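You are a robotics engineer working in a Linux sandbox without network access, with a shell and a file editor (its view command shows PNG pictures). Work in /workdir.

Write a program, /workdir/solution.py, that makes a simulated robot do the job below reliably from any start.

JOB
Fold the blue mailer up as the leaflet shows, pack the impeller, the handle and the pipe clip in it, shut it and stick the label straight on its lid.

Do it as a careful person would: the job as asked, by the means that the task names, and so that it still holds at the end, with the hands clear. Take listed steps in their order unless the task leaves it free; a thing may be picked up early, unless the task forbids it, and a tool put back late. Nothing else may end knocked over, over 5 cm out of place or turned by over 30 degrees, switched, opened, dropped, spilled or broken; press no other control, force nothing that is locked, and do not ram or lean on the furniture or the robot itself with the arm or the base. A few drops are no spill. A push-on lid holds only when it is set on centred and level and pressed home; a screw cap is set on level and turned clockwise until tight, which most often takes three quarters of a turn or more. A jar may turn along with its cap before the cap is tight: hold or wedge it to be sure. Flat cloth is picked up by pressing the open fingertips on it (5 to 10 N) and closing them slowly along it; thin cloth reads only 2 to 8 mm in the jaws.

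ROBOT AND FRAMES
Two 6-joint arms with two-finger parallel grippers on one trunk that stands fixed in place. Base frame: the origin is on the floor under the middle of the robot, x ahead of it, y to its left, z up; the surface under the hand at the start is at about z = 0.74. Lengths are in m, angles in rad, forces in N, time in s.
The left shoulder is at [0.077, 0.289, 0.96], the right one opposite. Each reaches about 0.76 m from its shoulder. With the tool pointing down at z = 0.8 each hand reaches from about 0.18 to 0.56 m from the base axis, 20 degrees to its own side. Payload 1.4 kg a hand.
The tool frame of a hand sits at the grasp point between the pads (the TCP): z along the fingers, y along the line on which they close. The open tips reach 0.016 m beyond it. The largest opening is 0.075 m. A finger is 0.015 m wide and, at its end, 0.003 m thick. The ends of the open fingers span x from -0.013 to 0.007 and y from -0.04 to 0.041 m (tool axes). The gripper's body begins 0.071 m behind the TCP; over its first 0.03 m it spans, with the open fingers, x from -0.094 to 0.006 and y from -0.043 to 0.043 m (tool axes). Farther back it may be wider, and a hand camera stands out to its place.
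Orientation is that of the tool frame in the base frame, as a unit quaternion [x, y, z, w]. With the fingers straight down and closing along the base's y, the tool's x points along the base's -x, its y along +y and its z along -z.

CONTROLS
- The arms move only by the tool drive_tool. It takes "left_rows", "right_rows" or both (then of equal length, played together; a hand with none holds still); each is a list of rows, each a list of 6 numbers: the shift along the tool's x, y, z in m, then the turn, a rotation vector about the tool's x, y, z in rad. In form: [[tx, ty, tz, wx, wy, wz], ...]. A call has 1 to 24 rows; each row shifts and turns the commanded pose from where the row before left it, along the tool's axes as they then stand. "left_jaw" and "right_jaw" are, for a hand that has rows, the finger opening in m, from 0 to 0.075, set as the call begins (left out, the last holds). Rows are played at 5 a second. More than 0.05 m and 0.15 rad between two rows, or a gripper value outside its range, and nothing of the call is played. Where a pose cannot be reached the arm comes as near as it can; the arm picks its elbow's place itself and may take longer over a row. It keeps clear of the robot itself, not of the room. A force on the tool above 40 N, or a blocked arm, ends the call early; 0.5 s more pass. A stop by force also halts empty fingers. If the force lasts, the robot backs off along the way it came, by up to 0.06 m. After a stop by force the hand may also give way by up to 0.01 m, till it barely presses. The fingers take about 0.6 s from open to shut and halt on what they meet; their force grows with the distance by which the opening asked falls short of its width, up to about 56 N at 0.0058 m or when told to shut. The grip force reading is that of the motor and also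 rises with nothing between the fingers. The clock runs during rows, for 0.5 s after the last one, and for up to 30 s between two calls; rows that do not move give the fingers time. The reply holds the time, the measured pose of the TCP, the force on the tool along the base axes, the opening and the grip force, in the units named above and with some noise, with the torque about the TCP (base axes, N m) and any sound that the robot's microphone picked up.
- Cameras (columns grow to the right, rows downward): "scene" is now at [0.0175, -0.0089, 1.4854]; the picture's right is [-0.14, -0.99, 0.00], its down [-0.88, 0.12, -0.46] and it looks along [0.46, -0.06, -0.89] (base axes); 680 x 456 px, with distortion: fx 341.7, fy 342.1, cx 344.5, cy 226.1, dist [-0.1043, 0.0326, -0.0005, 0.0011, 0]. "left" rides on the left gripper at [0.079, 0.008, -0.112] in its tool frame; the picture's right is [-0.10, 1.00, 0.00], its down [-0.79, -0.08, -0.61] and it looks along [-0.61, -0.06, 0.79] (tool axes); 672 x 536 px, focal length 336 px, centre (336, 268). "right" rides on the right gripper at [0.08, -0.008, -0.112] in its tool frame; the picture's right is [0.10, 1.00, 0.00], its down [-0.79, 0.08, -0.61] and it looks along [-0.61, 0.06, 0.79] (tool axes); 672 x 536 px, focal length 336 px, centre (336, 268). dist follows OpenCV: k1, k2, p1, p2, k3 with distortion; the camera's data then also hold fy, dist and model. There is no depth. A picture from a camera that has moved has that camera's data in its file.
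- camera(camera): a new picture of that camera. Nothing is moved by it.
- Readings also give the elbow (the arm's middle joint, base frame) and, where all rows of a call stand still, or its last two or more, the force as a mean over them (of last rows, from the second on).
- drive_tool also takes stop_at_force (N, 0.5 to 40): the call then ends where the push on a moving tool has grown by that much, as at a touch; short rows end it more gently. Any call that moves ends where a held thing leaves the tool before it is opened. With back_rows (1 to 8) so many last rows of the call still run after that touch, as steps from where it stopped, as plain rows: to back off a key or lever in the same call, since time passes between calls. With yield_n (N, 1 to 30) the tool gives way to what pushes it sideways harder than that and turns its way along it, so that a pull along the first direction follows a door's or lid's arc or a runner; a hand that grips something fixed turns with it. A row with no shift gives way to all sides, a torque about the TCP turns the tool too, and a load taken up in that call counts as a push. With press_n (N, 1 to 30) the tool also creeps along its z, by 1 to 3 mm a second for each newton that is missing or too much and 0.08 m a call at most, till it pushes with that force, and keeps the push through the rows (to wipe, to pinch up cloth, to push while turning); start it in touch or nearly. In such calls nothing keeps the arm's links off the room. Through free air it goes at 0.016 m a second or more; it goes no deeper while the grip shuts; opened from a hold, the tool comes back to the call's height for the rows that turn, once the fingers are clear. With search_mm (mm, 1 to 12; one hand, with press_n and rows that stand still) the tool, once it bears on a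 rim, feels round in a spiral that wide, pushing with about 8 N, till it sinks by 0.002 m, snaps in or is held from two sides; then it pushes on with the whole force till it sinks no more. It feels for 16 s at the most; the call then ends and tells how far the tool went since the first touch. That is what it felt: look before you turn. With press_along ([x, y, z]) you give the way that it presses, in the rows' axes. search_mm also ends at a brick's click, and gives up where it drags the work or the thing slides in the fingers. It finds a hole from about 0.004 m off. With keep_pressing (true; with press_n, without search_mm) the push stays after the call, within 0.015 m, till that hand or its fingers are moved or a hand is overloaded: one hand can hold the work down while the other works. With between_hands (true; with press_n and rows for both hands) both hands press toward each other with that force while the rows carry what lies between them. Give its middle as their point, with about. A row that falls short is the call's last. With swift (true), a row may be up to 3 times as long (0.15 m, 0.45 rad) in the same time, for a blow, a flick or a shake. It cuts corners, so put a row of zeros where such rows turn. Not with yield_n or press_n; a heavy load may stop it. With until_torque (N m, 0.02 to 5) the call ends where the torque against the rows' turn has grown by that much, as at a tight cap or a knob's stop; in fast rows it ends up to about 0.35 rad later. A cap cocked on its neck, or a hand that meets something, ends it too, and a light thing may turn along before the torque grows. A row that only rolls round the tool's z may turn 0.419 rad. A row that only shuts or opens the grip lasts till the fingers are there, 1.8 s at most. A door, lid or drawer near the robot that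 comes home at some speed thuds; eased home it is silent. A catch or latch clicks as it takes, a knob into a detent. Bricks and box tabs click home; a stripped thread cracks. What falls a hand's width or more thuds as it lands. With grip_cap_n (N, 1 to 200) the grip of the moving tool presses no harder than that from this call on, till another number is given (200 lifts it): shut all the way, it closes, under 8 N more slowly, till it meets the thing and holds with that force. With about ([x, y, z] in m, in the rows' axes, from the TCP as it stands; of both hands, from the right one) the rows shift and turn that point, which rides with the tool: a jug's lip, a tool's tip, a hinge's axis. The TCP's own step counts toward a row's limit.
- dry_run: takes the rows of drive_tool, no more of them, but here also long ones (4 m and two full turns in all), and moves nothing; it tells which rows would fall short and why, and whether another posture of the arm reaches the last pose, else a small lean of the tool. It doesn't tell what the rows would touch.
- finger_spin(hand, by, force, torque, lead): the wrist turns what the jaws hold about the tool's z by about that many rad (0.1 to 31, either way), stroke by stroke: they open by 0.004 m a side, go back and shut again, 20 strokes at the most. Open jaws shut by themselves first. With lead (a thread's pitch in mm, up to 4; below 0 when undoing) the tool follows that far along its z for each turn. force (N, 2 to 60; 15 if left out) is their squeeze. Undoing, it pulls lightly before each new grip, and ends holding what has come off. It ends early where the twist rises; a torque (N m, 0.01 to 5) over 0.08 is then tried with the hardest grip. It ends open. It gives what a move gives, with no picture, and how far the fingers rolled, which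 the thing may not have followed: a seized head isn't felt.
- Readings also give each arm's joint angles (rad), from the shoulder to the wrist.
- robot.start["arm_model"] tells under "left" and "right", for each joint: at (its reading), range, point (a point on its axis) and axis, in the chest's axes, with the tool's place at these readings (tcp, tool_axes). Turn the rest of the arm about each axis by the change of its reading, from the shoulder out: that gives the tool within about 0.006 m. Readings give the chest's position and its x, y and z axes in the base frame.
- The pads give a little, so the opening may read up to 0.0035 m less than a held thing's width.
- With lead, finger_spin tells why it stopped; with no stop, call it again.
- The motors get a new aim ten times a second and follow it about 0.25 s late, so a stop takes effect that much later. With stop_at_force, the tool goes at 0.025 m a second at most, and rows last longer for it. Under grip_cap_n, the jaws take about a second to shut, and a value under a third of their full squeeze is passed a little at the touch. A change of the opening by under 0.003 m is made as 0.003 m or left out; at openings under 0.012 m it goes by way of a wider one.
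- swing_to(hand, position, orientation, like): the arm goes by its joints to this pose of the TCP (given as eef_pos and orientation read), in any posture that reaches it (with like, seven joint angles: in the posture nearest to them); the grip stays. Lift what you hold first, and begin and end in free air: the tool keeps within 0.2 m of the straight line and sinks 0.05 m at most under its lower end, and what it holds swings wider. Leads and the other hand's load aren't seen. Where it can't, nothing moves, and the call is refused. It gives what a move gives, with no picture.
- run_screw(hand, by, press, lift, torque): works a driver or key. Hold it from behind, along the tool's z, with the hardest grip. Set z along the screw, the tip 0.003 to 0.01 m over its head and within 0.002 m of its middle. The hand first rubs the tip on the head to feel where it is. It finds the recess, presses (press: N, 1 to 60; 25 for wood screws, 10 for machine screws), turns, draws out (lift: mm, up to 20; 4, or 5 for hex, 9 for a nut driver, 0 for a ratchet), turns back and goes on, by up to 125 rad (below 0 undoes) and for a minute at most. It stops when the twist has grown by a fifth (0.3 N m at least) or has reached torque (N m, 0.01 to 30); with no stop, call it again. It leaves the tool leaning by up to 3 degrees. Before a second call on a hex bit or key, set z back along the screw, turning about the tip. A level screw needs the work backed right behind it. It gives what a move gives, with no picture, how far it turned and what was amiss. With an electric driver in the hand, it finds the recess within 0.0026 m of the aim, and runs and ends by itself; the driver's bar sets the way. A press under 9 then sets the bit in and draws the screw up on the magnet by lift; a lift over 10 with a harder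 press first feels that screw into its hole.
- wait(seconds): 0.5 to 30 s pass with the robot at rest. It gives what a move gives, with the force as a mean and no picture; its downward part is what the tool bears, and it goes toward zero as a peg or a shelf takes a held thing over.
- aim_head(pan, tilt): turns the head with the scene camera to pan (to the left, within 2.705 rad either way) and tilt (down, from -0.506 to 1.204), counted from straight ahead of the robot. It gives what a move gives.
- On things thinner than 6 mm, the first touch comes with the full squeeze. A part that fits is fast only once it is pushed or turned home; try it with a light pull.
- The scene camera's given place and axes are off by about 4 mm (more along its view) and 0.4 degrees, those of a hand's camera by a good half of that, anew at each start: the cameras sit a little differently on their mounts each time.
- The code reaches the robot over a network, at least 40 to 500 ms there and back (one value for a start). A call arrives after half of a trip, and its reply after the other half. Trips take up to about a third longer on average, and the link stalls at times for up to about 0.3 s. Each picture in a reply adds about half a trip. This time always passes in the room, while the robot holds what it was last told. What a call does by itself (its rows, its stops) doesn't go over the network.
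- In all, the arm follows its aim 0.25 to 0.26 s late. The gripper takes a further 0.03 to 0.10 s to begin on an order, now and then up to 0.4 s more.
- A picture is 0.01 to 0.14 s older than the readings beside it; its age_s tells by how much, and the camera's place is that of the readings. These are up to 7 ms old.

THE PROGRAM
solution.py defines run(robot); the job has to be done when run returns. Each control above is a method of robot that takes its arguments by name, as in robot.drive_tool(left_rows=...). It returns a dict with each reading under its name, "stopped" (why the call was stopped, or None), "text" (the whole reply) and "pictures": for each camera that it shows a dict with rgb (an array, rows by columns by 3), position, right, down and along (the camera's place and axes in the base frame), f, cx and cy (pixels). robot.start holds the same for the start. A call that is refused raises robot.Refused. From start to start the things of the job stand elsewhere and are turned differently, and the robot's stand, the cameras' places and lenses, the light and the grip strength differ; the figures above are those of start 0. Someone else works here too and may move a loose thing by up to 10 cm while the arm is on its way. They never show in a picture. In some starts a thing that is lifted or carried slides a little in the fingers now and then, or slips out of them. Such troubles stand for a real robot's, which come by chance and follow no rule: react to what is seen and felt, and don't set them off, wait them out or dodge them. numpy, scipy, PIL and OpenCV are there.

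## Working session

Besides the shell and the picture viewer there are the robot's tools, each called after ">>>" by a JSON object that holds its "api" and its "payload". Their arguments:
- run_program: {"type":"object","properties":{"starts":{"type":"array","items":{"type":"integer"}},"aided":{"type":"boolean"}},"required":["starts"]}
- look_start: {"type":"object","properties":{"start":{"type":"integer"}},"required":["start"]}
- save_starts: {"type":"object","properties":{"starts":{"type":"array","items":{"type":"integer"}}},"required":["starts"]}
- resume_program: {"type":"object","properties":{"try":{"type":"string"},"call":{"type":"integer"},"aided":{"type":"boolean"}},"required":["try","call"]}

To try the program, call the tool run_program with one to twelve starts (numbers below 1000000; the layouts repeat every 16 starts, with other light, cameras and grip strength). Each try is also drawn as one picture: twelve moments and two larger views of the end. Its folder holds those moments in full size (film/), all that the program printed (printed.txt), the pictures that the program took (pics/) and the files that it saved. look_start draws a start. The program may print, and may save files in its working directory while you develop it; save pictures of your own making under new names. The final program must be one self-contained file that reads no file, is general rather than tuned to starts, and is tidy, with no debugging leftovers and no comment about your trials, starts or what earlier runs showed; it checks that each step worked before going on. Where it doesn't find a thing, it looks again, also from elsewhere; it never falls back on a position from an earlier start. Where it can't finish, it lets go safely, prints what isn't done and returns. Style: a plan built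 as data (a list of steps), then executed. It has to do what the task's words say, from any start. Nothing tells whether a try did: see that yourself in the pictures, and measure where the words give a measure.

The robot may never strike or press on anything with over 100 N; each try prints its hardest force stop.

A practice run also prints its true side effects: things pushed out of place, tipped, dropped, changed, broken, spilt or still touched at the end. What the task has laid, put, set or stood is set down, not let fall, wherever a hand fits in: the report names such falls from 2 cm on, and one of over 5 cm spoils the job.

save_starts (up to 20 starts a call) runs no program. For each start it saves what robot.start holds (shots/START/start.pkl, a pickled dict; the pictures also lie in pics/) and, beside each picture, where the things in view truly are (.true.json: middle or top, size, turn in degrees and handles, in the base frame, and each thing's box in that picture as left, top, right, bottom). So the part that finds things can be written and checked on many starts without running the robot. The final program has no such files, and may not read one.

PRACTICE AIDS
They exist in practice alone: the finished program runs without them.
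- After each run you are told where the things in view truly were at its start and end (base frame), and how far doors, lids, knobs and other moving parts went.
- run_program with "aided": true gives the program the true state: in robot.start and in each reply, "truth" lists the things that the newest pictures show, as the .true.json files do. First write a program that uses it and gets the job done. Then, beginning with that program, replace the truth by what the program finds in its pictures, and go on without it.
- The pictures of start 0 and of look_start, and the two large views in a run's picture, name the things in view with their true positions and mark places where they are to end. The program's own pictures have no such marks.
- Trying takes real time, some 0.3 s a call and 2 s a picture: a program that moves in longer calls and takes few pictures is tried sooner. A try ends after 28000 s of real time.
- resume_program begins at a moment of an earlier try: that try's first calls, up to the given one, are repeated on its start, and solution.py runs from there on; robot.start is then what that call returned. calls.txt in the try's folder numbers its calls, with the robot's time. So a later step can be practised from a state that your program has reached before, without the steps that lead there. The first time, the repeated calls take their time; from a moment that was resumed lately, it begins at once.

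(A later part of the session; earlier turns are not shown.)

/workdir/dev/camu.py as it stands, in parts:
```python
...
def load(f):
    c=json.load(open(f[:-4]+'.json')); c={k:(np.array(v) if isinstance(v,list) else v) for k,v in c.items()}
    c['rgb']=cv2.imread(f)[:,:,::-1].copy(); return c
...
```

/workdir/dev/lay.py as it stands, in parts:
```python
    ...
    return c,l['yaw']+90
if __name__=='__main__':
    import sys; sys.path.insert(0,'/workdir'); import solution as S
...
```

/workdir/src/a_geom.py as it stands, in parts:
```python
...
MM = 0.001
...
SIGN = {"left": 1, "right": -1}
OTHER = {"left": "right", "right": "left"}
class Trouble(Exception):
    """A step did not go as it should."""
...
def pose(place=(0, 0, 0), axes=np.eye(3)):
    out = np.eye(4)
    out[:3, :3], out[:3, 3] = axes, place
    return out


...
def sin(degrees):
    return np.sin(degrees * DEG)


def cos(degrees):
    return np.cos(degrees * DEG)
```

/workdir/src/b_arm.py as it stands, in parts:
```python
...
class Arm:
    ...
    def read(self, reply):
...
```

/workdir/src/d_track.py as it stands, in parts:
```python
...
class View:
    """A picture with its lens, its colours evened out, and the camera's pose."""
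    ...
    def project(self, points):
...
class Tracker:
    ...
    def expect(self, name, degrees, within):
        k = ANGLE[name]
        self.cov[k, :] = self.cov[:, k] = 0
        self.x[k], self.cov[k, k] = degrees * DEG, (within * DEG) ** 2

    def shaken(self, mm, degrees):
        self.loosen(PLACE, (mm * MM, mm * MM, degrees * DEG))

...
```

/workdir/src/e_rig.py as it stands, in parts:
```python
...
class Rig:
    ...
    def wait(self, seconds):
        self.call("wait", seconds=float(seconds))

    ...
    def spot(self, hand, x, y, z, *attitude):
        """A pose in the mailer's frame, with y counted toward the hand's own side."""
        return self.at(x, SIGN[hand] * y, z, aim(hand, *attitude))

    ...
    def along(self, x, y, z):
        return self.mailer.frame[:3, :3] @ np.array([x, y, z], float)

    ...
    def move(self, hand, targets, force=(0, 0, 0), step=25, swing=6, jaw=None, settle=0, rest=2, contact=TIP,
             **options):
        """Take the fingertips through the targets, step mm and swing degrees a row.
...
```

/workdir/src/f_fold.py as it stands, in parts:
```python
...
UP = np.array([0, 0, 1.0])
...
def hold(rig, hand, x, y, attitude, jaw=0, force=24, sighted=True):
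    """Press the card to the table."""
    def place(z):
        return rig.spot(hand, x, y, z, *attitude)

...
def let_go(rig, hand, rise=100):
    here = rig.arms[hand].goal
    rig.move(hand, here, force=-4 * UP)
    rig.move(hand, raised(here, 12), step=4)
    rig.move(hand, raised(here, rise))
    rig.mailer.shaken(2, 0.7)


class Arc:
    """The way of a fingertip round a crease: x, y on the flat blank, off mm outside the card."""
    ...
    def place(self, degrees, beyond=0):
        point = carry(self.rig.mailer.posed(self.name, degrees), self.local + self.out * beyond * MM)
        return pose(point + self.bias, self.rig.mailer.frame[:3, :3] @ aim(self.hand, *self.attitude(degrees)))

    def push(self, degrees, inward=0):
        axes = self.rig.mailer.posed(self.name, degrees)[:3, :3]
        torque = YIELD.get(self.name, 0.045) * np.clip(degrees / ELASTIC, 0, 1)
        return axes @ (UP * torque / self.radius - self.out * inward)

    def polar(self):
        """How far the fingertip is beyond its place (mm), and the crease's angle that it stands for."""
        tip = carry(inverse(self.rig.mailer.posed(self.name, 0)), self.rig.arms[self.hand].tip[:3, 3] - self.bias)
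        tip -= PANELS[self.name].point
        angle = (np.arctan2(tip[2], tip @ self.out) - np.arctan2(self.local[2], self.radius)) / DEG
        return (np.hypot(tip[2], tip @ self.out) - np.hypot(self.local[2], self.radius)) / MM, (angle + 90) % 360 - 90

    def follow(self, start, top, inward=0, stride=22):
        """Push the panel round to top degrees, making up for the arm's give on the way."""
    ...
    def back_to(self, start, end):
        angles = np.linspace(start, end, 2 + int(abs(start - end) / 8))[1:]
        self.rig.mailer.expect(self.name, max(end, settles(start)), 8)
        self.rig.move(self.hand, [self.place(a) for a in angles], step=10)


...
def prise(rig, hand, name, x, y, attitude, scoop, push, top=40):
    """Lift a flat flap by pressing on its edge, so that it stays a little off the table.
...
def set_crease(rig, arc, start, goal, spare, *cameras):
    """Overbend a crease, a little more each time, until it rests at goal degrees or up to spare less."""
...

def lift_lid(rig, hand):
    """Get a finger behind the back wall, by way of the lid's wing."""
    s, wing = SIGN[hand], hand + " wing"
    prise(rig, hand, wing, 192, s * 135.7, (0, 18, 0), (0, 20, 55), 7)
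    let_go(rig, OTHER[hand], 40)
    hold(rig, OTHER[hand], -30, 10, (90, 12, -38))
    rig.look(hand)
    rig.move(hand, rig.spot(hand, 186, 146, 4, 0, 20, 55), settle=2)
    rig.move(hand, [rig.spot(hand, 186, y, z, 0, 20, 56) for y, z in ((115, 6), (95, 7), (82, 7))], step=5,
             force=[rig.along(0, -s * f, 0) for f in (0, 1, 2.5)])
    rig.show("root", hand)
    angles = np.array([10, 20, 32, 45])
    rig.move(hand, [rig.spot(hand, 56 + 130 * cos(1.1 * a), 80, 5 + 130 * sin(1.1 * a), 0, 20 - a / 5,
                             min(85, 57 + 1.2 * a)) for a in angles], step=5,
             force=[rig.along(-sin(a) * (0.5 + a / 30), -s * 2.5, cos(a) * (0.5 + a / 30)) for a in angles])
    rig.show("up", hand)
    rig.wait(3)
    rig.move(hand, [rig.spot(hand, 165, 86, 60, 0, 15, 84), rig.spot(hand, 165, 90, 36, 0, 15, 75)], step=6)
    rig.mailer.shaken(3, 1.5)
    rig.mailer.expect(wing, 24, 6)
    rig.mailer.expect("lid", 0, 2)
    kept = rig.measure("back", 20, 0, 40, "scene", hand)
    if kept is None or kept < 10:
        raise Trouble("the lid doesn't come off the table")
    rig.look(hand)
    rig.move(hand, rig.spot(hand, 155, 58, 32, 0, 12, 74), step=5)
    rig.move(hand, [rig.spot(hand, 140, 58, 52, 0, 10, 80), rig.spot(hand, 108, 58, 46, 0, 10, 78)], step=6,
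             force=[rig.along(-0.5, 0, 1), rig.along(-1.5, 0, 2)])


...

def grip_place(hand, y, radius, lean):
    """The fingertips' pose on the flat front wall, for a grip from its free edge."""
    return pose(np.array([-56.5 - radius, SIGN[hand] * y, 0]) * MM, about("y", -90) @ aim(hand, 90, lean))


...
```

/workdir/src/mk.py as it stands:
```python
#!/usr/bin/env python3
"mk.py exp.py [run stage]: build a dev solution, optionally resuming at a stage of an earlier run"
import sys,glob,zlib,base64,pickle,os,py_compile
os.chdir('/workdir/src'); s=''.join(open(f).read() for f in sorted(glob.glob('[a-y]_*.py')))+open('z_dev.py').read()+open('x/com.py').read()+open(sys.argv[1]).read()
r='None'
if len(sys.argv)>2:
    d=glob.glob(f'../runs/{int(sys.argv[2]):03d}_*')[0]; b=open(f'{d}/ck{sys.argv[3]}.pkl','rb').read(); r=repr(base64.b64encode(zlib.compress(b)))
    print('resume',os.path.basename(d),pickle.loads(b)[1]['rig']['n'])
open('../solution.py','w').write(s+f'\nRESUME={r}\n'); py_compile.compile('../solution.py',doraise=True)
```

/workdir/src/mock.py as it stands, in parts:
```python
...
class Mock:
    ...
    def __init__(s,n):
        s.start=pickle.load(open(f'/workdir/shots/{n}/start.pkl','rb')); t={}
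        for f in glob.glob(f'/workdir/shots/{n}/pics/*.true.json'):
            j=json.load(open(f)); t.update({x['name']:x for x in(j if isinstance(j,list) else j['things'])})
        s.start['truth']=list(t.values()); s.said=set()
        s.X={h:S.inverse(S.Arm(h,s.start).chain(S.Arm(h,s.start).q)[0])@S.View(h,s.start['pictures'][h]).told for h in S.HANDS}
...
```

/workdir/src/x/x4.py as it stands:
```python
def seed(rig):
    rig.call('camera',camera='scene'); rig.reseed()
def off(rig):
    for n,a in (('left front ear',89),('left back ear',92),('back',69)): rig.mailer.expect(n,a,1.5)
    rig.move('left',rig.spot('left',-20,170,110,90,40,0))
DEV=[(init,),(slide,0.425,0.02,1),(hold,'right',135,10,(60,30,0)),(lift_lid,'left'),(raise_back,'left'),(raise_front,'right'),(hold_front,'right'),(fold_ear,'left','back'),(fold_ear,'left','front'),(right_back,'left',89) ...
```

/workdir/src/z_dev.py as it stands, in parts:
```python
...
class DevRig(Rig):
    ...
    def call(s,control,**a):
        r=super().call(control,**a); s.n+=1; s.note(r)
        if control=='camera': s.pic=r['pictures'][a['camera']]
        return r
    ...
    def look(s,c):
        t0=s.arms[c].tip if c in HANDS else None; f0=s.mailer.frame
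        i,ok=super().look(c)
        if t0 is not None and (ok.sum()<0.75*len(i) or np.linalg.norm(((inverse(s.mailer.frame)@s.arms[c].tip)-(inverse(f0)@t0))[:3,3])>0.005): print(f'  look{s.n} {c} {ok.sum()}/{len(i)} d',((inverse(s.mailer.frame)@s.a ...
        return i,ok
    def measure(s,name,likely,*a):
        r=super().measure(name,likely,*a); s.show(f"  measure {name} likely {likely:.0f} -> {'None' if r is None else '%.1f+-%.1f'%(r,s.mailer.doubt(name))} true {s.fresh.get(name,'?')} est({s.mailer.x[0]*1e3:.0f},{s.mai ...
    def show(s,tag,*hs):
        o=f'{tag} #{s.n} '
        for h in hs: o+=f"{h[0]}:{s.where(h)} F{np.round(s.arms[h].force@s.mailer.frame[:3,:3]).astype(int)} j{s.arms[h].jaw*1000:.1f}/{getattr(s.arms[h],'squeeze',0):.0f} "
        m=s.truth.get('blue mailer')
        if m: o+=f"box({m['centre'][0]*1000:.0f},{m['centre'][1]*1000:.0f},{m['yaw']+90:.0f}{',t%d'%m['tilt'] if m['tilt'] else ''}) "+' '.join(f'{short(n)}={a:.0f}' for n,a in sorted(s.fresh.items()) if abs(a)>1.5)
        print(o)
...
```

>>> {"api": "resume_program", "payload": {"try": "049_start11", "call": 194, "aided": true}}

```text
start 11: the program ran to its end; ended at 466 s after 50 calls; force stops 0; side effects: wp mailer front is still touched; picture: runs/062_start11/film.png
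truly, at the start (base frame, m): blue mailer middle [0.256, 0.042, 0.741], turned -98.0 degrees; impeller middle [0.341, 0.363, 0.748], turned -130.0 degrees; blue mailer inside top [0.26, 0.042, 0.743], turned -98.0 degrees; handle middle [0.527, 0.298, 0.748], turned 97.0 degrees; pipe clip middle [0.423, 0.427, 0.748], turned 170.0 degrees; label middle [0.232, -0.3, 0.815], turned -119.0 degrees; label feeder middle [0.264, -0.319, 0.777], turned -119.0 degrees; blue mailer right lid wing middle [0.419, -0.084, 0.741], turned to 0.0 degrees (shut 90.0, open 0.0); blue mailer right inner wall middle [0.228, -0.152, 0.741], turned to 0.0 degrees (shut 90.0, open 0.0); blue mailer right back ear middle [0.329, -0.079, 0.741], turned to 0.0 degrees (shut 90.0, open 0.0); blue mailer right wall top middle [0.234, -0.116, 0.741], turned to 0.0 degrees (shut 90.0, open 0.0); blue mailer right outer wall middle [0.239, -0.079, 0.741], turned to -0.0 degrees (shut 90.0, open 0.0); blue mailer lid middle [0.434, 0.017, 0.741], turned to -0.0 degrees (shut 90.0, open 0.0); blue mailer tuck flap middle [0.518, 0.006, 0.741], turned to -0.0 degrees (shut 90.0, open 0.0); blue mailer back wall middle [0.346, 0.03, 0.741], turned to -0.0 degrees (shut 90.0, open 0.0); blue mailer left inner wall middle [0.283, 0.237, 0.741], turned to 0.0 degrees (shut 90.0, open 0.0)
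truly, at the end (base frame, m): blue mailer middle [0.41, 0.012, 0.743], turned -98.0 degrees; impeller middle [0.341, 0.363, 0.748], turned -130.0 degrees; blue mailer inside top [0.414, 0.012, 0.744], turned -98.0 degrees; handle middle [0.527, 0.298, 0.748], turned 97.0 degrees; pipe clip middle [0.423, 0.427, 0.748], turned 170.0 degrees; label middle [0.232, -0.3, 0.815], turned -119.0 degrees; blue mailer front wall middle [0.353, 0.02, 0.776], turned to 88.1 degrees (shut 90.0, open 0.0); blue mailer right front ear middle [0.338, -0.089, 0.774], turned to 1.2 degrees (shut 90.0, open 0.0); blue mailer left inner wall middle [0.427, 0.131, 0.82], turned to 61.0 degrees (shut 90.0, open 0.0); blue mailer left wall top middle [0.43, 0.152, 0.791], turned to 29.1 degrees (shut 90.0, open 0.0); blue mailer right outer wall middle [0.392, -0.109, 0.742], turned to 0.6 degrees (shut 90.0, open 0.0); blue mailer left outer wall middle [0.426, 0.125, 0.766], turned to 40.2 degrees (shut 90.0, open 0.0); blue mailer left front ear middle [0.39, 0.101, 0.777], turned to 89.2 degrees (shut 90.0, open 0.0); blue mailer back wall middle [0.48, 0.002, 0.774], turned to 65.8 degrees (shut 90.0, open 0.0); blue mailer left lid wing middle [0.509, 0.091, 0.863], turned to 48.5 degrees (shut 90.0, open 0.0); blue mailer left back ear middle [0.469, 0.093, 0.783], turned to 81.9 degrees (shut 90.0, open 0.0)
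truly, parts that move: blue mailer right lid wing turns from 90 (shut) to 0 (open) degrees: 0 at the start, 0 to 0.1 on the way, 0.1 at the end; blue mailer right inner wall turns from 90 (shut) to 0 (open) degrees: 0 at the start, 0 to 0 on the way, -0 at the end; blue mailer right back ear turns from 90 (shut) to 0 (open) degrees: 0 at the start, -16.9 to 0.1 on the way, -5.3 at the end; blue mailer right wall top turns from 90 (shut) to 0 (open) degrees: 0 at the start, 0 to 9.2 on the way, 1.2 at the end; blue mailer right outer wall turns from 90 (shut) to 0 (open) degrees: -0 at the start, -0 to 2.7 on the way, 0.6 at the end; blue mailer lid turns from 90 (shut) to 0 (open) degrees: -0 at the start, -0 to 15.3 on the way, 2.7 at the end; blue mailer tuck flap turns from 90 (shut) to 0 (open) degrees: -0 at the start, -0.6 to 0.2 on the way, -0.6 at the end; blue mailer back wall turns from 90 (shut) to 0 (open) degrees: -0 at the start, -0.1 to 143.1 on the way, 65.8 at the end
2 lfe=89 lw=22 rbe=-5
== 10 curl_wall left @206 t=402.8
up #214 l:[ -0.2  99.5 115.7] F[ 4  3 -3] j0.0/41 box(396,15,-8) back=68 front=91 lbe=92 lfe=89 li=2 lo=82 lt=3 lw=69
== 11 wipe_wall left ((57, 48, 26, 4), (56, 38, 14, 4), (50, 34, 2, 4), (40, 32, 0, 3.5), (28, 30, 0, 3), (20, 30, 0, 2.5), (19, 30, 0, 2)) @216 t=424.5
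stroke 57 48 [-0.6  0.1 -3.1] #218 l:[-2.9 61.9 72.7] F[ 1  3 -1] j47.9/0 box(396,15,-8) back=65 front=91 lbe=98 lfe=90 li=16 lo=90 lt=64 lw=49 lid=3
stroke 56 38 [-1.2  0.2 -5.6] #220 l:[-3.  62.7 64.7] F[-4  4  6] j38.0/1 box(396,14,-8) back=64 front=91 lbe=98 lfe=91 li=42 lo=90 lt=62 lw=49 lid=3
stroke 50 34 [-2.1  0.3 -6.7] #222 l:[ 0.9 62.4 52.4] F[-4  5  7] j34.3/2 box(396,14,-8) back=64 front=91 lbe=94 lfe=92 li=82 lo=90 lt=50 lw=49 lid=3
  !! 223 stopped in row 3 (left hand): the held thing left the tool; the commanded pose is now the measured one ['stopped in row 3 (left hand): the held thing left the tool; the commanded pose is now the measured one']
  !! 224 stopped in row 5 (left hand): the held thing left the tool; the commanded pose is now the measured one ['stopped in row 5 (left hand): the held thing left the tool; the commanded pose is now the measured one']
stroke 20 30 [-13.    1.6 -20.8] #226 l:[38.3 54.7 43.5] F[-7  3 16] j30.4/8 box(423,0,-11,t1) back=64 front=86 lbe=92 lfe=90 li=106 lo=90 lt=38 lw=49
stroke 19 30 [-25.    3.1 -33.8] #228 l:[40.3 54.  40.8] F[-9  5 20] j30.7/10 box(424,0,-11,t1) back=65 front=86 lbe=90 lfe=89 li=108 lo=89 lt=38 lw=49
== 12 lock_wall left @228 t=440.9
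close #230 l:[43.4 54.8 45.8] F[-3  5 -2] j29.0/30 box(424,0,-11) back=65 front=86 lbe=89 lfe=89 li=112 lo=89 lt=36 lw=49
drag 3 #232 l:[42.9 55.7 43.6] F[-8  5  9] j29.0/30 box(424,0,-11) back=65 front=86 lbe=89 lfe=89 li=112 lo=89 lt=35 lw=49
drag 10 #234 l:[42.4 55.8 41.8] F[-8  5 17] j29.0/29 box(425,0,-11) back=65 front=86 lbe=89 lfe=89 li=112 lo=89 lt=36 lw=49
drag 16 #236 l:[41.7 55.7 40.1] F[-8  5 19] j29.0/29 box(426,-1,-11,t1) back=65 front=86 lbe=89 lfe=89 li=112 lo=89 lt=36 lw=49
drag 22 #238 l:[40.3 56.  37.5] F[-8  4 24] j29.0/29 box(426,-1,-11) back=65 front=86 lbe=89 lfe=89 li=111 lo=89 lt=36 lw=49
drag 28 #240 l:[37.6 56.9 32.1] F[-7  5 28] j28.7/29 box(426,-1,-11) back=66 front=85 lbe=89 lfe=89 li=111 lo=89 lt=36 lw=49
left #244 l:[ -2.3 159.4 120.9] F[ 0 -1 -3] j74.6/0 box(410,12,-8,t1) back=66 front=88 lbe=82 lfe=89 li=61 lo=40 lt=29 lw=48
EXC Trouble("the tabs of the left wall didn't click") [('lock_wall', 1028)]
```

```bash
cd /workdir; head -8 runs/062_start11/printed.txt | cut -c1-220; cd src; ./sh.py 62 2 0.8 197 206
```

```text
== 9 right_back left 89 @194 t=379.1
  look197 left 163/177 d [ 1.4  5.3 -0.5]
  arc 87 now 90 b-1 shift[7.7 0.2 3.5] #201 l:[62.8 71.5 51.7] F[ 5  2 -3] j0.0/41 box(398,20,-7) back=92 front=90 lbe=92 lfe=89 lw=22 lid=3 rbe=-5
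  measure back likely 79 -> 88.2+-1.1 true 85.0 est(395,20,-7) #206 box(398,20,-7) back=85 front=90 lbe=92 lfe=89 lw=22 rbe=-5
== 10 curl_wall left @206 t=402.8
up #214 l:[ -0.2  99.5 115.7] F[ 4  3 -3] j0.0/41 box(396,15,-8) back=68 front=91 lbe=92 lfe=89 li=2 lo=82 lt=3 lw=69
== 11 wipe_wall left ((57, 48, 26, 4), (56, 38, 14, 4), (50, 34, 2, 4), (40, 32, 0, 3.5), (28, 30, 0, 3), (20, 30, 0, 2.5), (19, 30, 0, 2)) @216 t=424.5
stroke 57 48 [-0.6  0.1 -3.1] #218 l:[-2.9 61.9 72.7] F[ 1  3 -1] j47.9/0 box(396,15,-8) back=65 front=91 lbe=98 lfe=90 li=16 lo=90 lt=64 lw=49 lid=3
```

View /tmp/m.png

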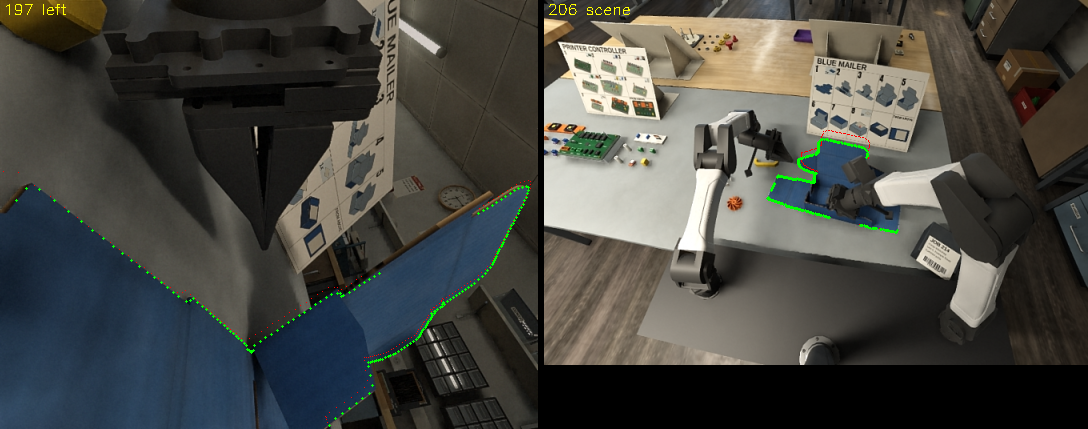

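```bash
cd /workdir/src; cp f_fold.py ../dev/f_fold_wing.py; python3 - <<'E'
s=open('f_fold.py').read()
a=s.index('def lift_lid'); b=s.index('def grip_place')
s=s[:a]+'''def lift_back(rig, hand):
    """Get the back wall off the table: prise its ear up, jam the fingertip into the ear's root and rise."""
    s, ear = SIGN[hand], hand + " back ear"
    prise(rig, hand, ear, 90, s * 137, (0, 18, 0), (0, 28, 55), 6)
    rig.move(hand, rig.spot(hand, 100, 146, 4, 0, 28, 55), settle=2)
    rig.move(hand, [rig.spot(hand, 104, y, z, 0, 28, 56) for y, z in ((120, 5), (100, 5), (87, 5))], step=5,
             force=[rig.along(0, -s * f, 0) for f in (0, 1.5, 5)])
    rig.call("camera", camera=hand); rig.show("root", hand)
    for a in (5, 12, 22, 34, 48):
        lift = min(4, 1.5 + a / 6)
        rig.move(hand, rig.spot(hand, 56 + 49 * cos(a), 86, 4 + 49 * sin(a), 0, 28 - a / 4, 56 + a / 2.5), step=4,
                 force=rig.along(-sin(a) * lift, -s * 5.5, cos(a) * lift))
        rig.call("camera", camera=hand); rig.show(f"up {a}", hand)
    rig.wait(3)
    rig.move(hand, [rig.spot(hand, 104, 96, 24, 0, 16, 70), rig.spot(hand, 108, 105, 14, 0, 16, 62)], step=6)
    rig.mailer.shaken(3, 1.5)
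    rig.mailer.expect(ear, 30, 12)
    rig.mailer.expect("lid", 0, 2)
    kept = rig.measure("back", 20, 0, 50, "scene", hand)
    if kept is None or kept < 10:
        raise Trouble("the back wall doesn't come off the table")


def raise_back(rig, hand):
    """Push the back wall upright and beyond, holding the blank outside the way of the lid."""
    def attitude(a):
        return np.interp(a, [50, 90], [0, 12]), np.interp(a, [20, 70], [16, 4]), np.interp(a, [20, 45, 100, 140], [62, 70, 68, 50])

    other, arc = OTHER[hand], Arc(rig, hand, "back", 110, SIGN[hand] * 70, 6, attitude)
    rig.move(hand, arc.place(20), step=5, force=rig.along(0, -SIGN[hand], 1))
    rig.call("camera", camera=hand); rig.show("under", hand)
    reached = arc.follow(20, 88, stride=30)
    arc.back_to(reached, 30)
    let_go(rig, other, 50)
    hold(rig, other, 10, 145, (0, 10, 25))
    set_crease(rig, arc, 40, 84, 5, "scene", hand)
    rig.move(hand, rig.spot(hand, 110, 170, 70, 0, 10, 65))
    rig.move(hand, rig.spot(hand, 20, 210, 190, 0, 10, 30))
    let_go(rig, other, 110)


'''+s[b:]
open('f_fold.py','w').write(s)
s=open('x/x4.py').read()
s=s.replace("(hold,'right',135,10,(60,30,0)),(lift_lid,'left')","(hold,'right',10,25,(90,12,-38)),(lift_back,'left')")
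s=s.replace("(raise_front,'right')","(stop,),(raise_front,'right')")
open('x/x4.py','w').write(s)
E
for r in 3 2; do ls ../runs/03[0-9]_start11/ck$r.pkl; done; grep -h "== 2" ../runs/03[0-9]_start11/printed.txt
```

```text
../runs/031_start11/ck3.pkl
../runs/032_start11/ck3.pkl
../runs/033_start11/ck3.pkl
../runs/034_start11/ck3.pkl
../runs/035_start11/ck3.pkl
../runs/038_start11/ck3.pkl
../runs/030_start11/ck2.pkl
../runs/031_start11/ck2.pkl
../runs/032_start11/ck2.pkl
../runs/036_start11/ck2.pkl
../runs/037_start11/ck2.pkl
../runs/038_start11/ck2.pkl
== 2 hold right -38 10 (90, 0, -48) @20 t=42.1
== 2 hold right -30 10 (90, 12, -38) @21 t=42.7
== 2 hold right 90 10 (70, 30, 0) @21 t=42.7
== 2 hold right 140 10 (60, 30, 0) @21 t=42.7
== 2 hold right 140 10 (60, 21, 0) @21 t=42.7
== 2 hold right 135 10 (60, 30, 0) @21 t=42.7
```

```bash
cd /workdir/src; ./mk.py x/x4.py 38 2 && python3 mock.py 11
```

```text
resume 038_start11 21
== 2 hold right 10 25 (90, 12, -38) @21
== 3 lift_back left @26 l:cross -20@39-39(103,124,5) l:left back ear -3@39-39(104,96,5)
== 4 raise_back left @54 l:left back ear -4@54-76(109,70,14) l:cross -20@54-76(108,101,14) l:left wing -4@54-76(83,70,49) r:cross -20@67-80(10,-145,3) l:back -1@76-76(23,70,44)
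== 5 stop @83
```

>>> {"api": "resume_program", "payload": {"try": "038_start11", "call": 21, "aided": true}}

```text
start 11: the program ran to its end; ended at 114 s after 41 calls; force stops 0; side effects: wp mailer is still touched; picture: runs/063_start11/film.png
truly, at the start (base frame, m): blue mailer middle [0.256, 0.042, 0.741], turned -98.0 degrees; impeller middle [0.341, 0.363, 0.748], turned -130.0 degrees; blue mailer inside top [0.26, 0.042, 0.743], turned -98.0 degrees; handle middle [0.527, 0.298, 0.748], turned 97.0 degrees; pipe clip middle [0.423, 0.427, 0.748], turned 170.0 degrees; label middle [0.232, -0.3, 0.815], turned -119.0 degrees; label feeder middle [0.264, -0.319, 0.777], turned -119.0 degrees; blue mailer right lid wing middle [0.419, -0.084, 0.741], turned to 0.0 degrees (shut 90.0, open 0.0); blue mailer right inner wall middle [0.228, -0.152, 0.741], turned to 0.0 degrees (shut 90.0, open 0.0); blue mailer right back ear middle [0.329, -0.079, 0.741], turned to 0.0 degrees (shut 90.0, open 0.0); blue mailer right wall top middle [0.234, -0.116, 0.741], turned to 0.0 degrees (shut 90.0, open 0.0); blue mailer right outer wall middle [0.239, -0.079, 0.741], turned to -0.0 degrees (shut 90.0, open 0.0); blue mailer lid middle [0.434, 0.017, 0.741], turned to -0.0 degrees (shut 90.0, open 0.0); blue mailer tuck flap middle [0.518, 0.006, 0.741], turned to -0.0 degrees (shut 90.0, open 0.0); blue mailer back wall middle [0.346, 0.03, 0.741], turned to -0.0 degrees (shut 90.0, open 0.0); blue mailer left inner wall middle [0.283, 0.237, 0.741], turned to 0.0 degrees (shut 90.0, open 0.0)
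truly, at the end (base frame, m): blue mailer middle [0.389, 0.022, 0.741], turned -95.0 degrees; impeller middle [0.341, 0.363, 0.748], turned -130.0 degrees; handle middle [0.527, 0.298, 0.748], turned 97.0 degrees; pipe clip middle [0.423, 0.427, 0.748], turned 170.0 degrees; label middle [0.232, -0.3, 0.815], turned -119.0 degrees; blue mailer left back ear middle [0.487, 0.112, 0.763], turned to 57.4 degrees (shut 90.0, open 0.0); blue mailer left lid wing middle [0.577, 0.108, 0.742], turned to 0.0 degrees (shut 90.0, open 0.0); blue mailer right outer wall middle [0.379, -0.1, 0.742], turned to 0.0 degrees (shut 90.0, open 0.0); blue mailer front wall middle [0.3, 0.029, 0.742], turned to 0.0 degrees (shut 90.0, open 0.0); blue mailer back wall middle [0.48, 0.014, 0.742], turned to 0.2 degrees (shut 90.0, open 0.0); blue mailer left outer wall middle [0.4, 0.144, 0.742], turned to 0.0 degrees (shut 90.0, open 0.0); blue mailer left wall top middle [0.403, 0.181, 0.742], turned to 0.2 degrees (shut 90.0, open 0.0); blue mailer right front ear middle [0.291, -0.08, 0.742], turned to 0.0 degrees (shut 90.0, open 0.0); blue mailer right back ear middle [0.469, -0.095, 0.742], turned to 0.0 degrees (shut 90.0, open 0.0); blue mailer left inner wall middle [0.406, 0.218, 0.742], turned to 0.0 degrees (shut 90.0, open 0.0); blue mailer lid middle [0.568, 0.007, 0.742], turned to 0.2 degrees (shut 90.0, open 0.0)
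truly, parts that move: blue mailer right lid wing turns from 90 (shut) to 0 (open) degrees: 0 at the start, 0 to 0 on the way, 0 at the end; blue mailer right inner wall turns from 90 (shut) to 0 (open) degrees: 0 at the start, 0 to 0 on the way, 0 at the end; blue mailer right back ear turns from 90 (shut) to 0 (open) degrees: 0 at the start, 0 to 0 on the way, 0 at the end; blue mailer right wall top turns from 90 (shut) to 0 (open) degrees: 0 at the start, 0 to 0.2 on the way, 0.2 at the end; blue mailer right outer wall turns from 90 (shut) to 0 (open) degrees: -0 at the start, -0 to -0 on the way, 0 at the end; blue mailer lid turns from 90 (shut) to 0 (open) degrees: -0 at the start, -0 to 0.2 on the way, 0.2 at the end; blue mailer tuck flap turns from 90 (shut) to 0 (open) degrees: -0 at the start, -0 to -0 on the way, -0 at the end; blue mailer back wall turns from 90 (shut) to 0 (open) degrees: -0 at the start, -0 to 5 on the way, 0.2 at the end
== 2 hold right 10 25 (90, 12, -38) @21 t=42.7
  look23 right 114/123 d [-1.4  5.4 -2. ]
hold #27 r:[  3.7 -27.2  -2.8] F[-2  0 22] j0.0/37 box(387,24,-3) 
== 3 lift_back left @27 t=55.5
  look30 left 104/116 d [ 0.9 -7.1 -0.6]
edge #35 l:[ 86.2 134.6   3. ] F[-5  7  4] j0.0/42 box(387,24,-3) 
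  arc 40 now 40 b-1 shift[-6.7 -0.   2.4] #40 l:[ 87.8 121.7  36.8] F[ 2  5 -1] j0.0/42 box(388,23,-3) lbe=38
  measure left back ear likely 14 -> 18.0+-0.7 true 17.6 est(386,28,-3) #44 box(388,23,-3) lbe=18
root #49 l:[98.4 85.   5. ] F[-1  8  3] j0.0/41 box(388,23,-3) lbe=51
up 5 #51 l:[100.5  83.1   6.3] F[-4  3  0] j0.0/42 box(389,22,-4) lbe=51
up 12 #53 l:[101.   82.5   8.7] F[-2  2 -2] j0.0/41 box(389,22,-4) back=4 lbe=50
up 22 #55 l:[99.1 84.  11.2] F[-2  2 -3] j0.0/41 box(389,22,-4) back=5 lbe=47
up 34 #57 l:[81.  76.2 38.1] F[-2  1  1] j0.0/42 box(389,22,-5) lbe=98
up 48 #59 l:[72.7 73.  51.2] F[-2  1  2] j0.0/42 box(389,22,-5) lbe=100
  measure back likely 20 -> 0.6+-1.0 true 0.2 est(388,25,-5) #62 box(389,22,-5) lbe=57
EXC Trouble("the back wall doesn't come off the table") [('lift_back', 809)]
```

```bash
cd /workdir/dev; cat > top.py <<'E'
import sys,pickle,cv2,numpy as np
sys.path.insert(0,'/workdir'); import solution as S
def top(v,z=0.74,sc=400,x0=0.05,x1=0.95,y0=-0.62,y1=0.62):
    Y,X=np.meshgrid(np.arange(y1,y0,-1/sc),np.arange(x1,x0,-1/sc)); p=v.project(np.c_[X.ravel(),Y.ravel(),X.ravel()*0+z]).astype(np.float32)
    im=cv2.remap(np.clip(v.rgb*1.2,0,255).astype(np.uint8)[:,:,::-1].copy(),p[:,0].reshape(X.shape),p[:,1].reshape(X.shape),cv2.INTER_LINEAR)
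    for x in np.arange(0.1,0.95,0.1): cv2.line(im,(0,int((x1-x)*sc)),(8,int((x1-x)*sc)),(0,255,255)); cv2.putText(im,'%.1f'%x,(9,int((x1-x)*sc)+4),0,0.3,(0,255,255))
    for x in(0.7,0.2): im[int((x1-x)*sc),::4]=(0,0,255)
    im[::4,int(y1*sc)]=(0,0,255)
    return im
if __name__=='__main__':
    g=[]
    for n in range(16):
        st=pickle.load(open(f'/workdir/shots/{n}/start.pkl','rb')); im=top(S.View('scene',st['pictures']['scene']),sc=360); cv2.putText(im,str(n),(40,15),0,0.6,(0,255,0),2); g.append(im)
    cv2.imwrite('/tmp/m.png',np.vstack([np.hstack(g[i:i+4]) for i in range(0,16,4)]))
E
python3 top.py
```

```text
(no output)
```

View /tmp/m.png

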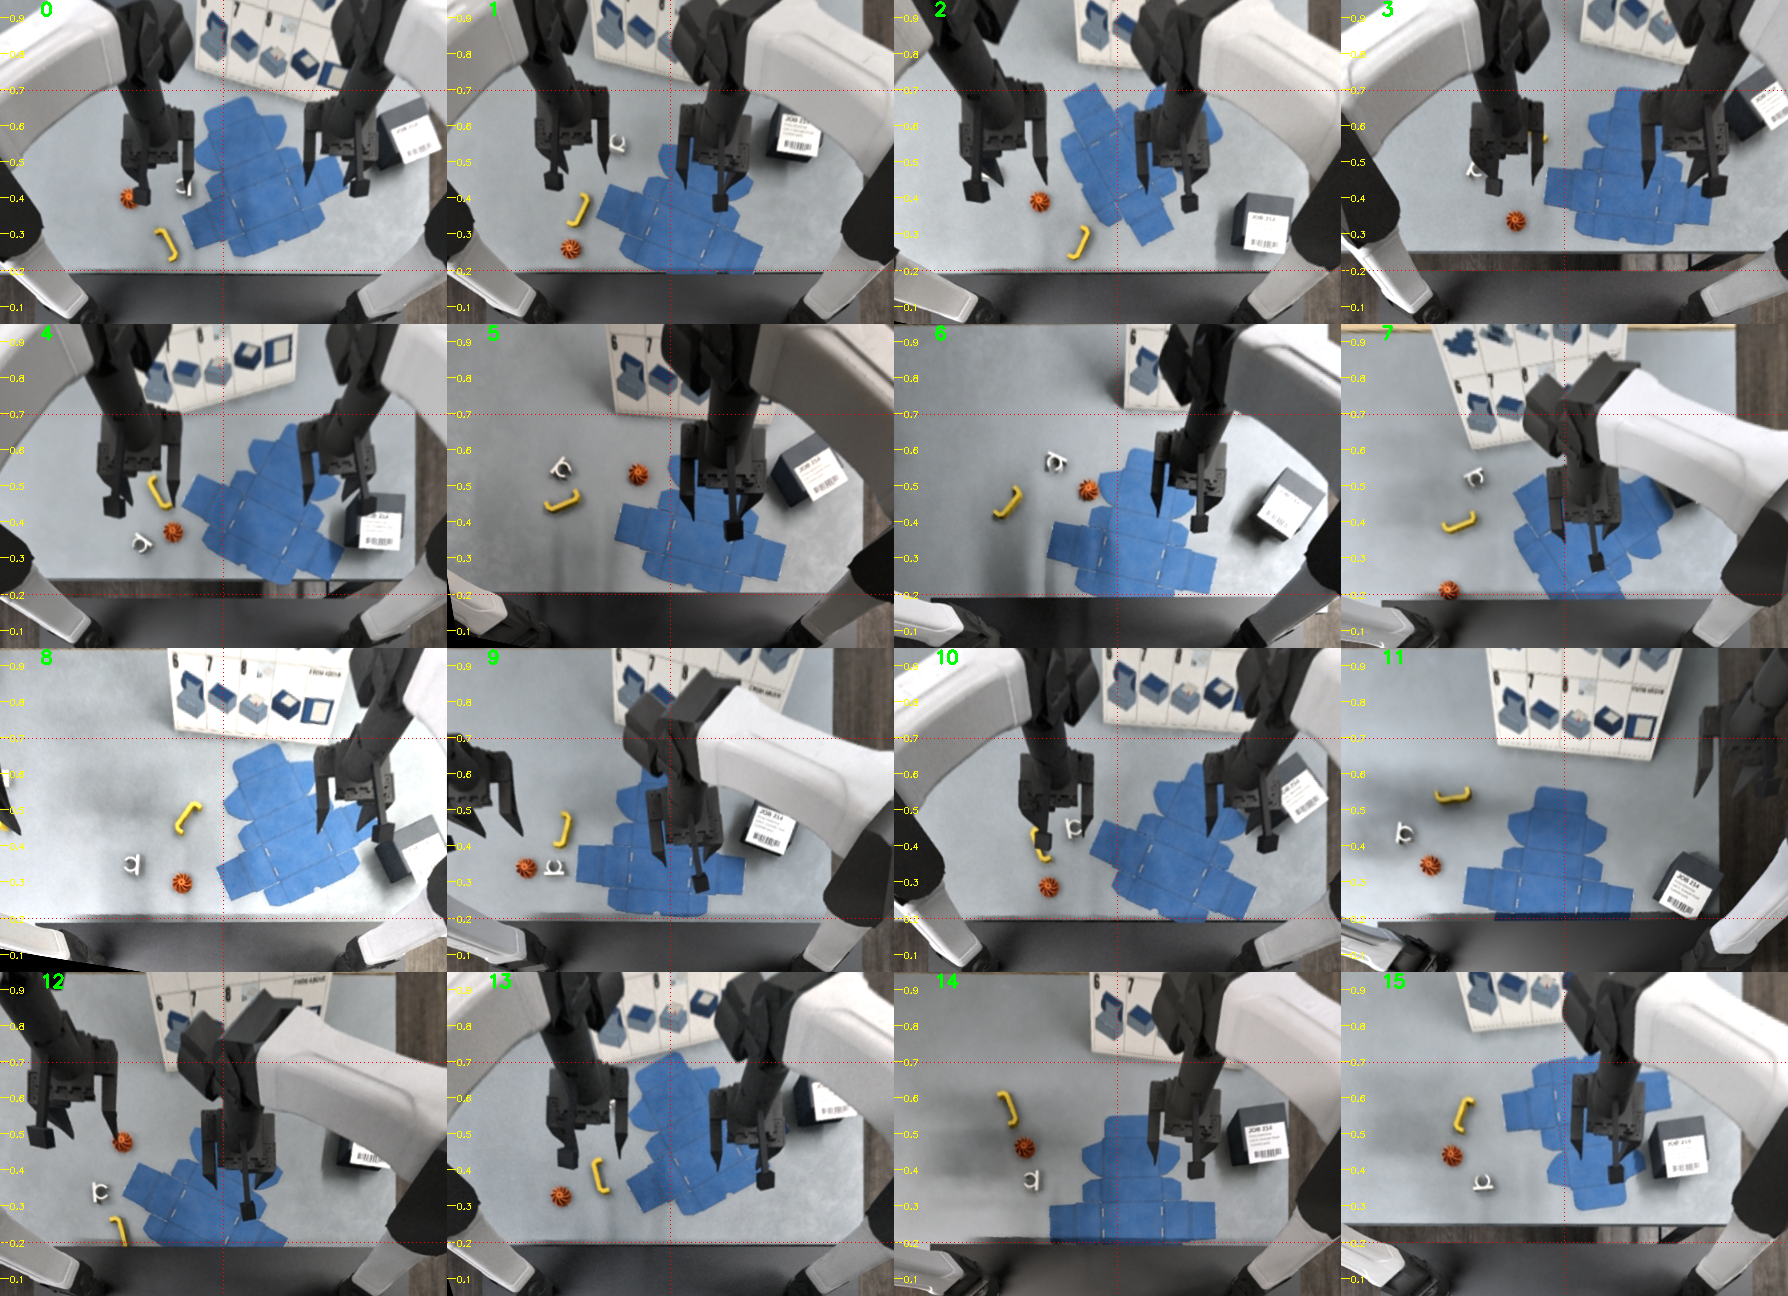

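```bash
cd /workdir/src; python3 - <<'E'
s=open('f_fold.py').read()
a=s.index('def lift_back'); b=s.index('def grip_place')
s=s[:a]+'''def lift_back(rig, hand, press=3.5):
    """Get the back wall and the lid off the table by the friction of a fingertip on the tuck flap's edge."""
    s, arm = SIGN[hand], rig.arms[hand]
    arc = Arc(rig, hand, "back", 252, s * 72.6, 0, lambda a: (0, 24, 8))
    outward = rig.along(0, s, 0)

    def beside(gap, height):
        return pose((outward * gap + UP * height) * MM) @ arc.place(0)

    rig.move(hand, [beside(12, 70), beside(12, 22)], jaw=0, settle=1)
    rig.look(hand)
    rig.move(hand, beside(9, 7), settle=2)
    rig.move(hand, beside(9, 0), step=2, force=-2 * UP)
    ramp = np.linspace(0.15, 1, 7)
    rig.move(hand, [beside(9 - 9 * k, 0) for k in ramp], force=[-outward * press * k - 2 * UP for k in ramp])
    arc.bias = (arm.tip - arc.place(0))[:3, 3]
    rig.call("camera", camera=hand); rig.show("edge", hand)
    for a, b in ((0, 2), (2, 6), (6, 14), (14, 24), (24, 38)):
        angles = np.linspace(a, b, 5)[1:]
        rig.move(hand, [arc.place(a) for a in angles], step=6, force=[arc.push(a) - outward * press for a in angles])
        rig.call("camera", camera=hand); rig.show(f"up {b} {np.round(arc.polar(),1)}", hand)
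    rig.wait(3)
    arc.bias = np.zeros(3)
    rig.move(hand, [arc.place(26), pose(outward * 25 * MM) @ arc.place(22)], force=[-outward * press, 0 * UP], step=10)
    rig.mailer.shaken(3, 1.5)
    rig.mailer.expect("lid", 0, 2)
    kept = rig.measure("back", 15, 0, 40, "scene", hand)
    if kept is None or kept < 8:
        raise Trouble("the back wall doesn't come off the table")


'''+open('../dev/f_fold_wing.py').read().split('def raise_back')[1].split('def grip_place')[0].join(['def raise_back',''])+s[b:]
open('f_fold.py','w').write(s)
s=open('x/x4.py').read()
s=s.replace("(slide,0.425,0.02,1),(hold,'right',10,25,(90,12,-38)),(lift_back,'left')","(slide,0.33,0.02,0),(hold,'right',30,25,(90,12,-38),0,28),(lift_back,'left'),(stop,)")
open('x/x4.py','w').write(s)
E
./mk.py x/x4.py && python3 mock.py 11
```

```text
== 0 init @0
== 1 slide 0.33 0.02 0 @3 l:cross -20@13-13(9,122,3) r:cross -20@13-13(14,-128,3)
== 2 hold right 30 25 (90, 12, -38) 0 28 @18
== 3 lift_back left @23 l:cross -20@27-27(252,73,1)
== 4 stop @42
```

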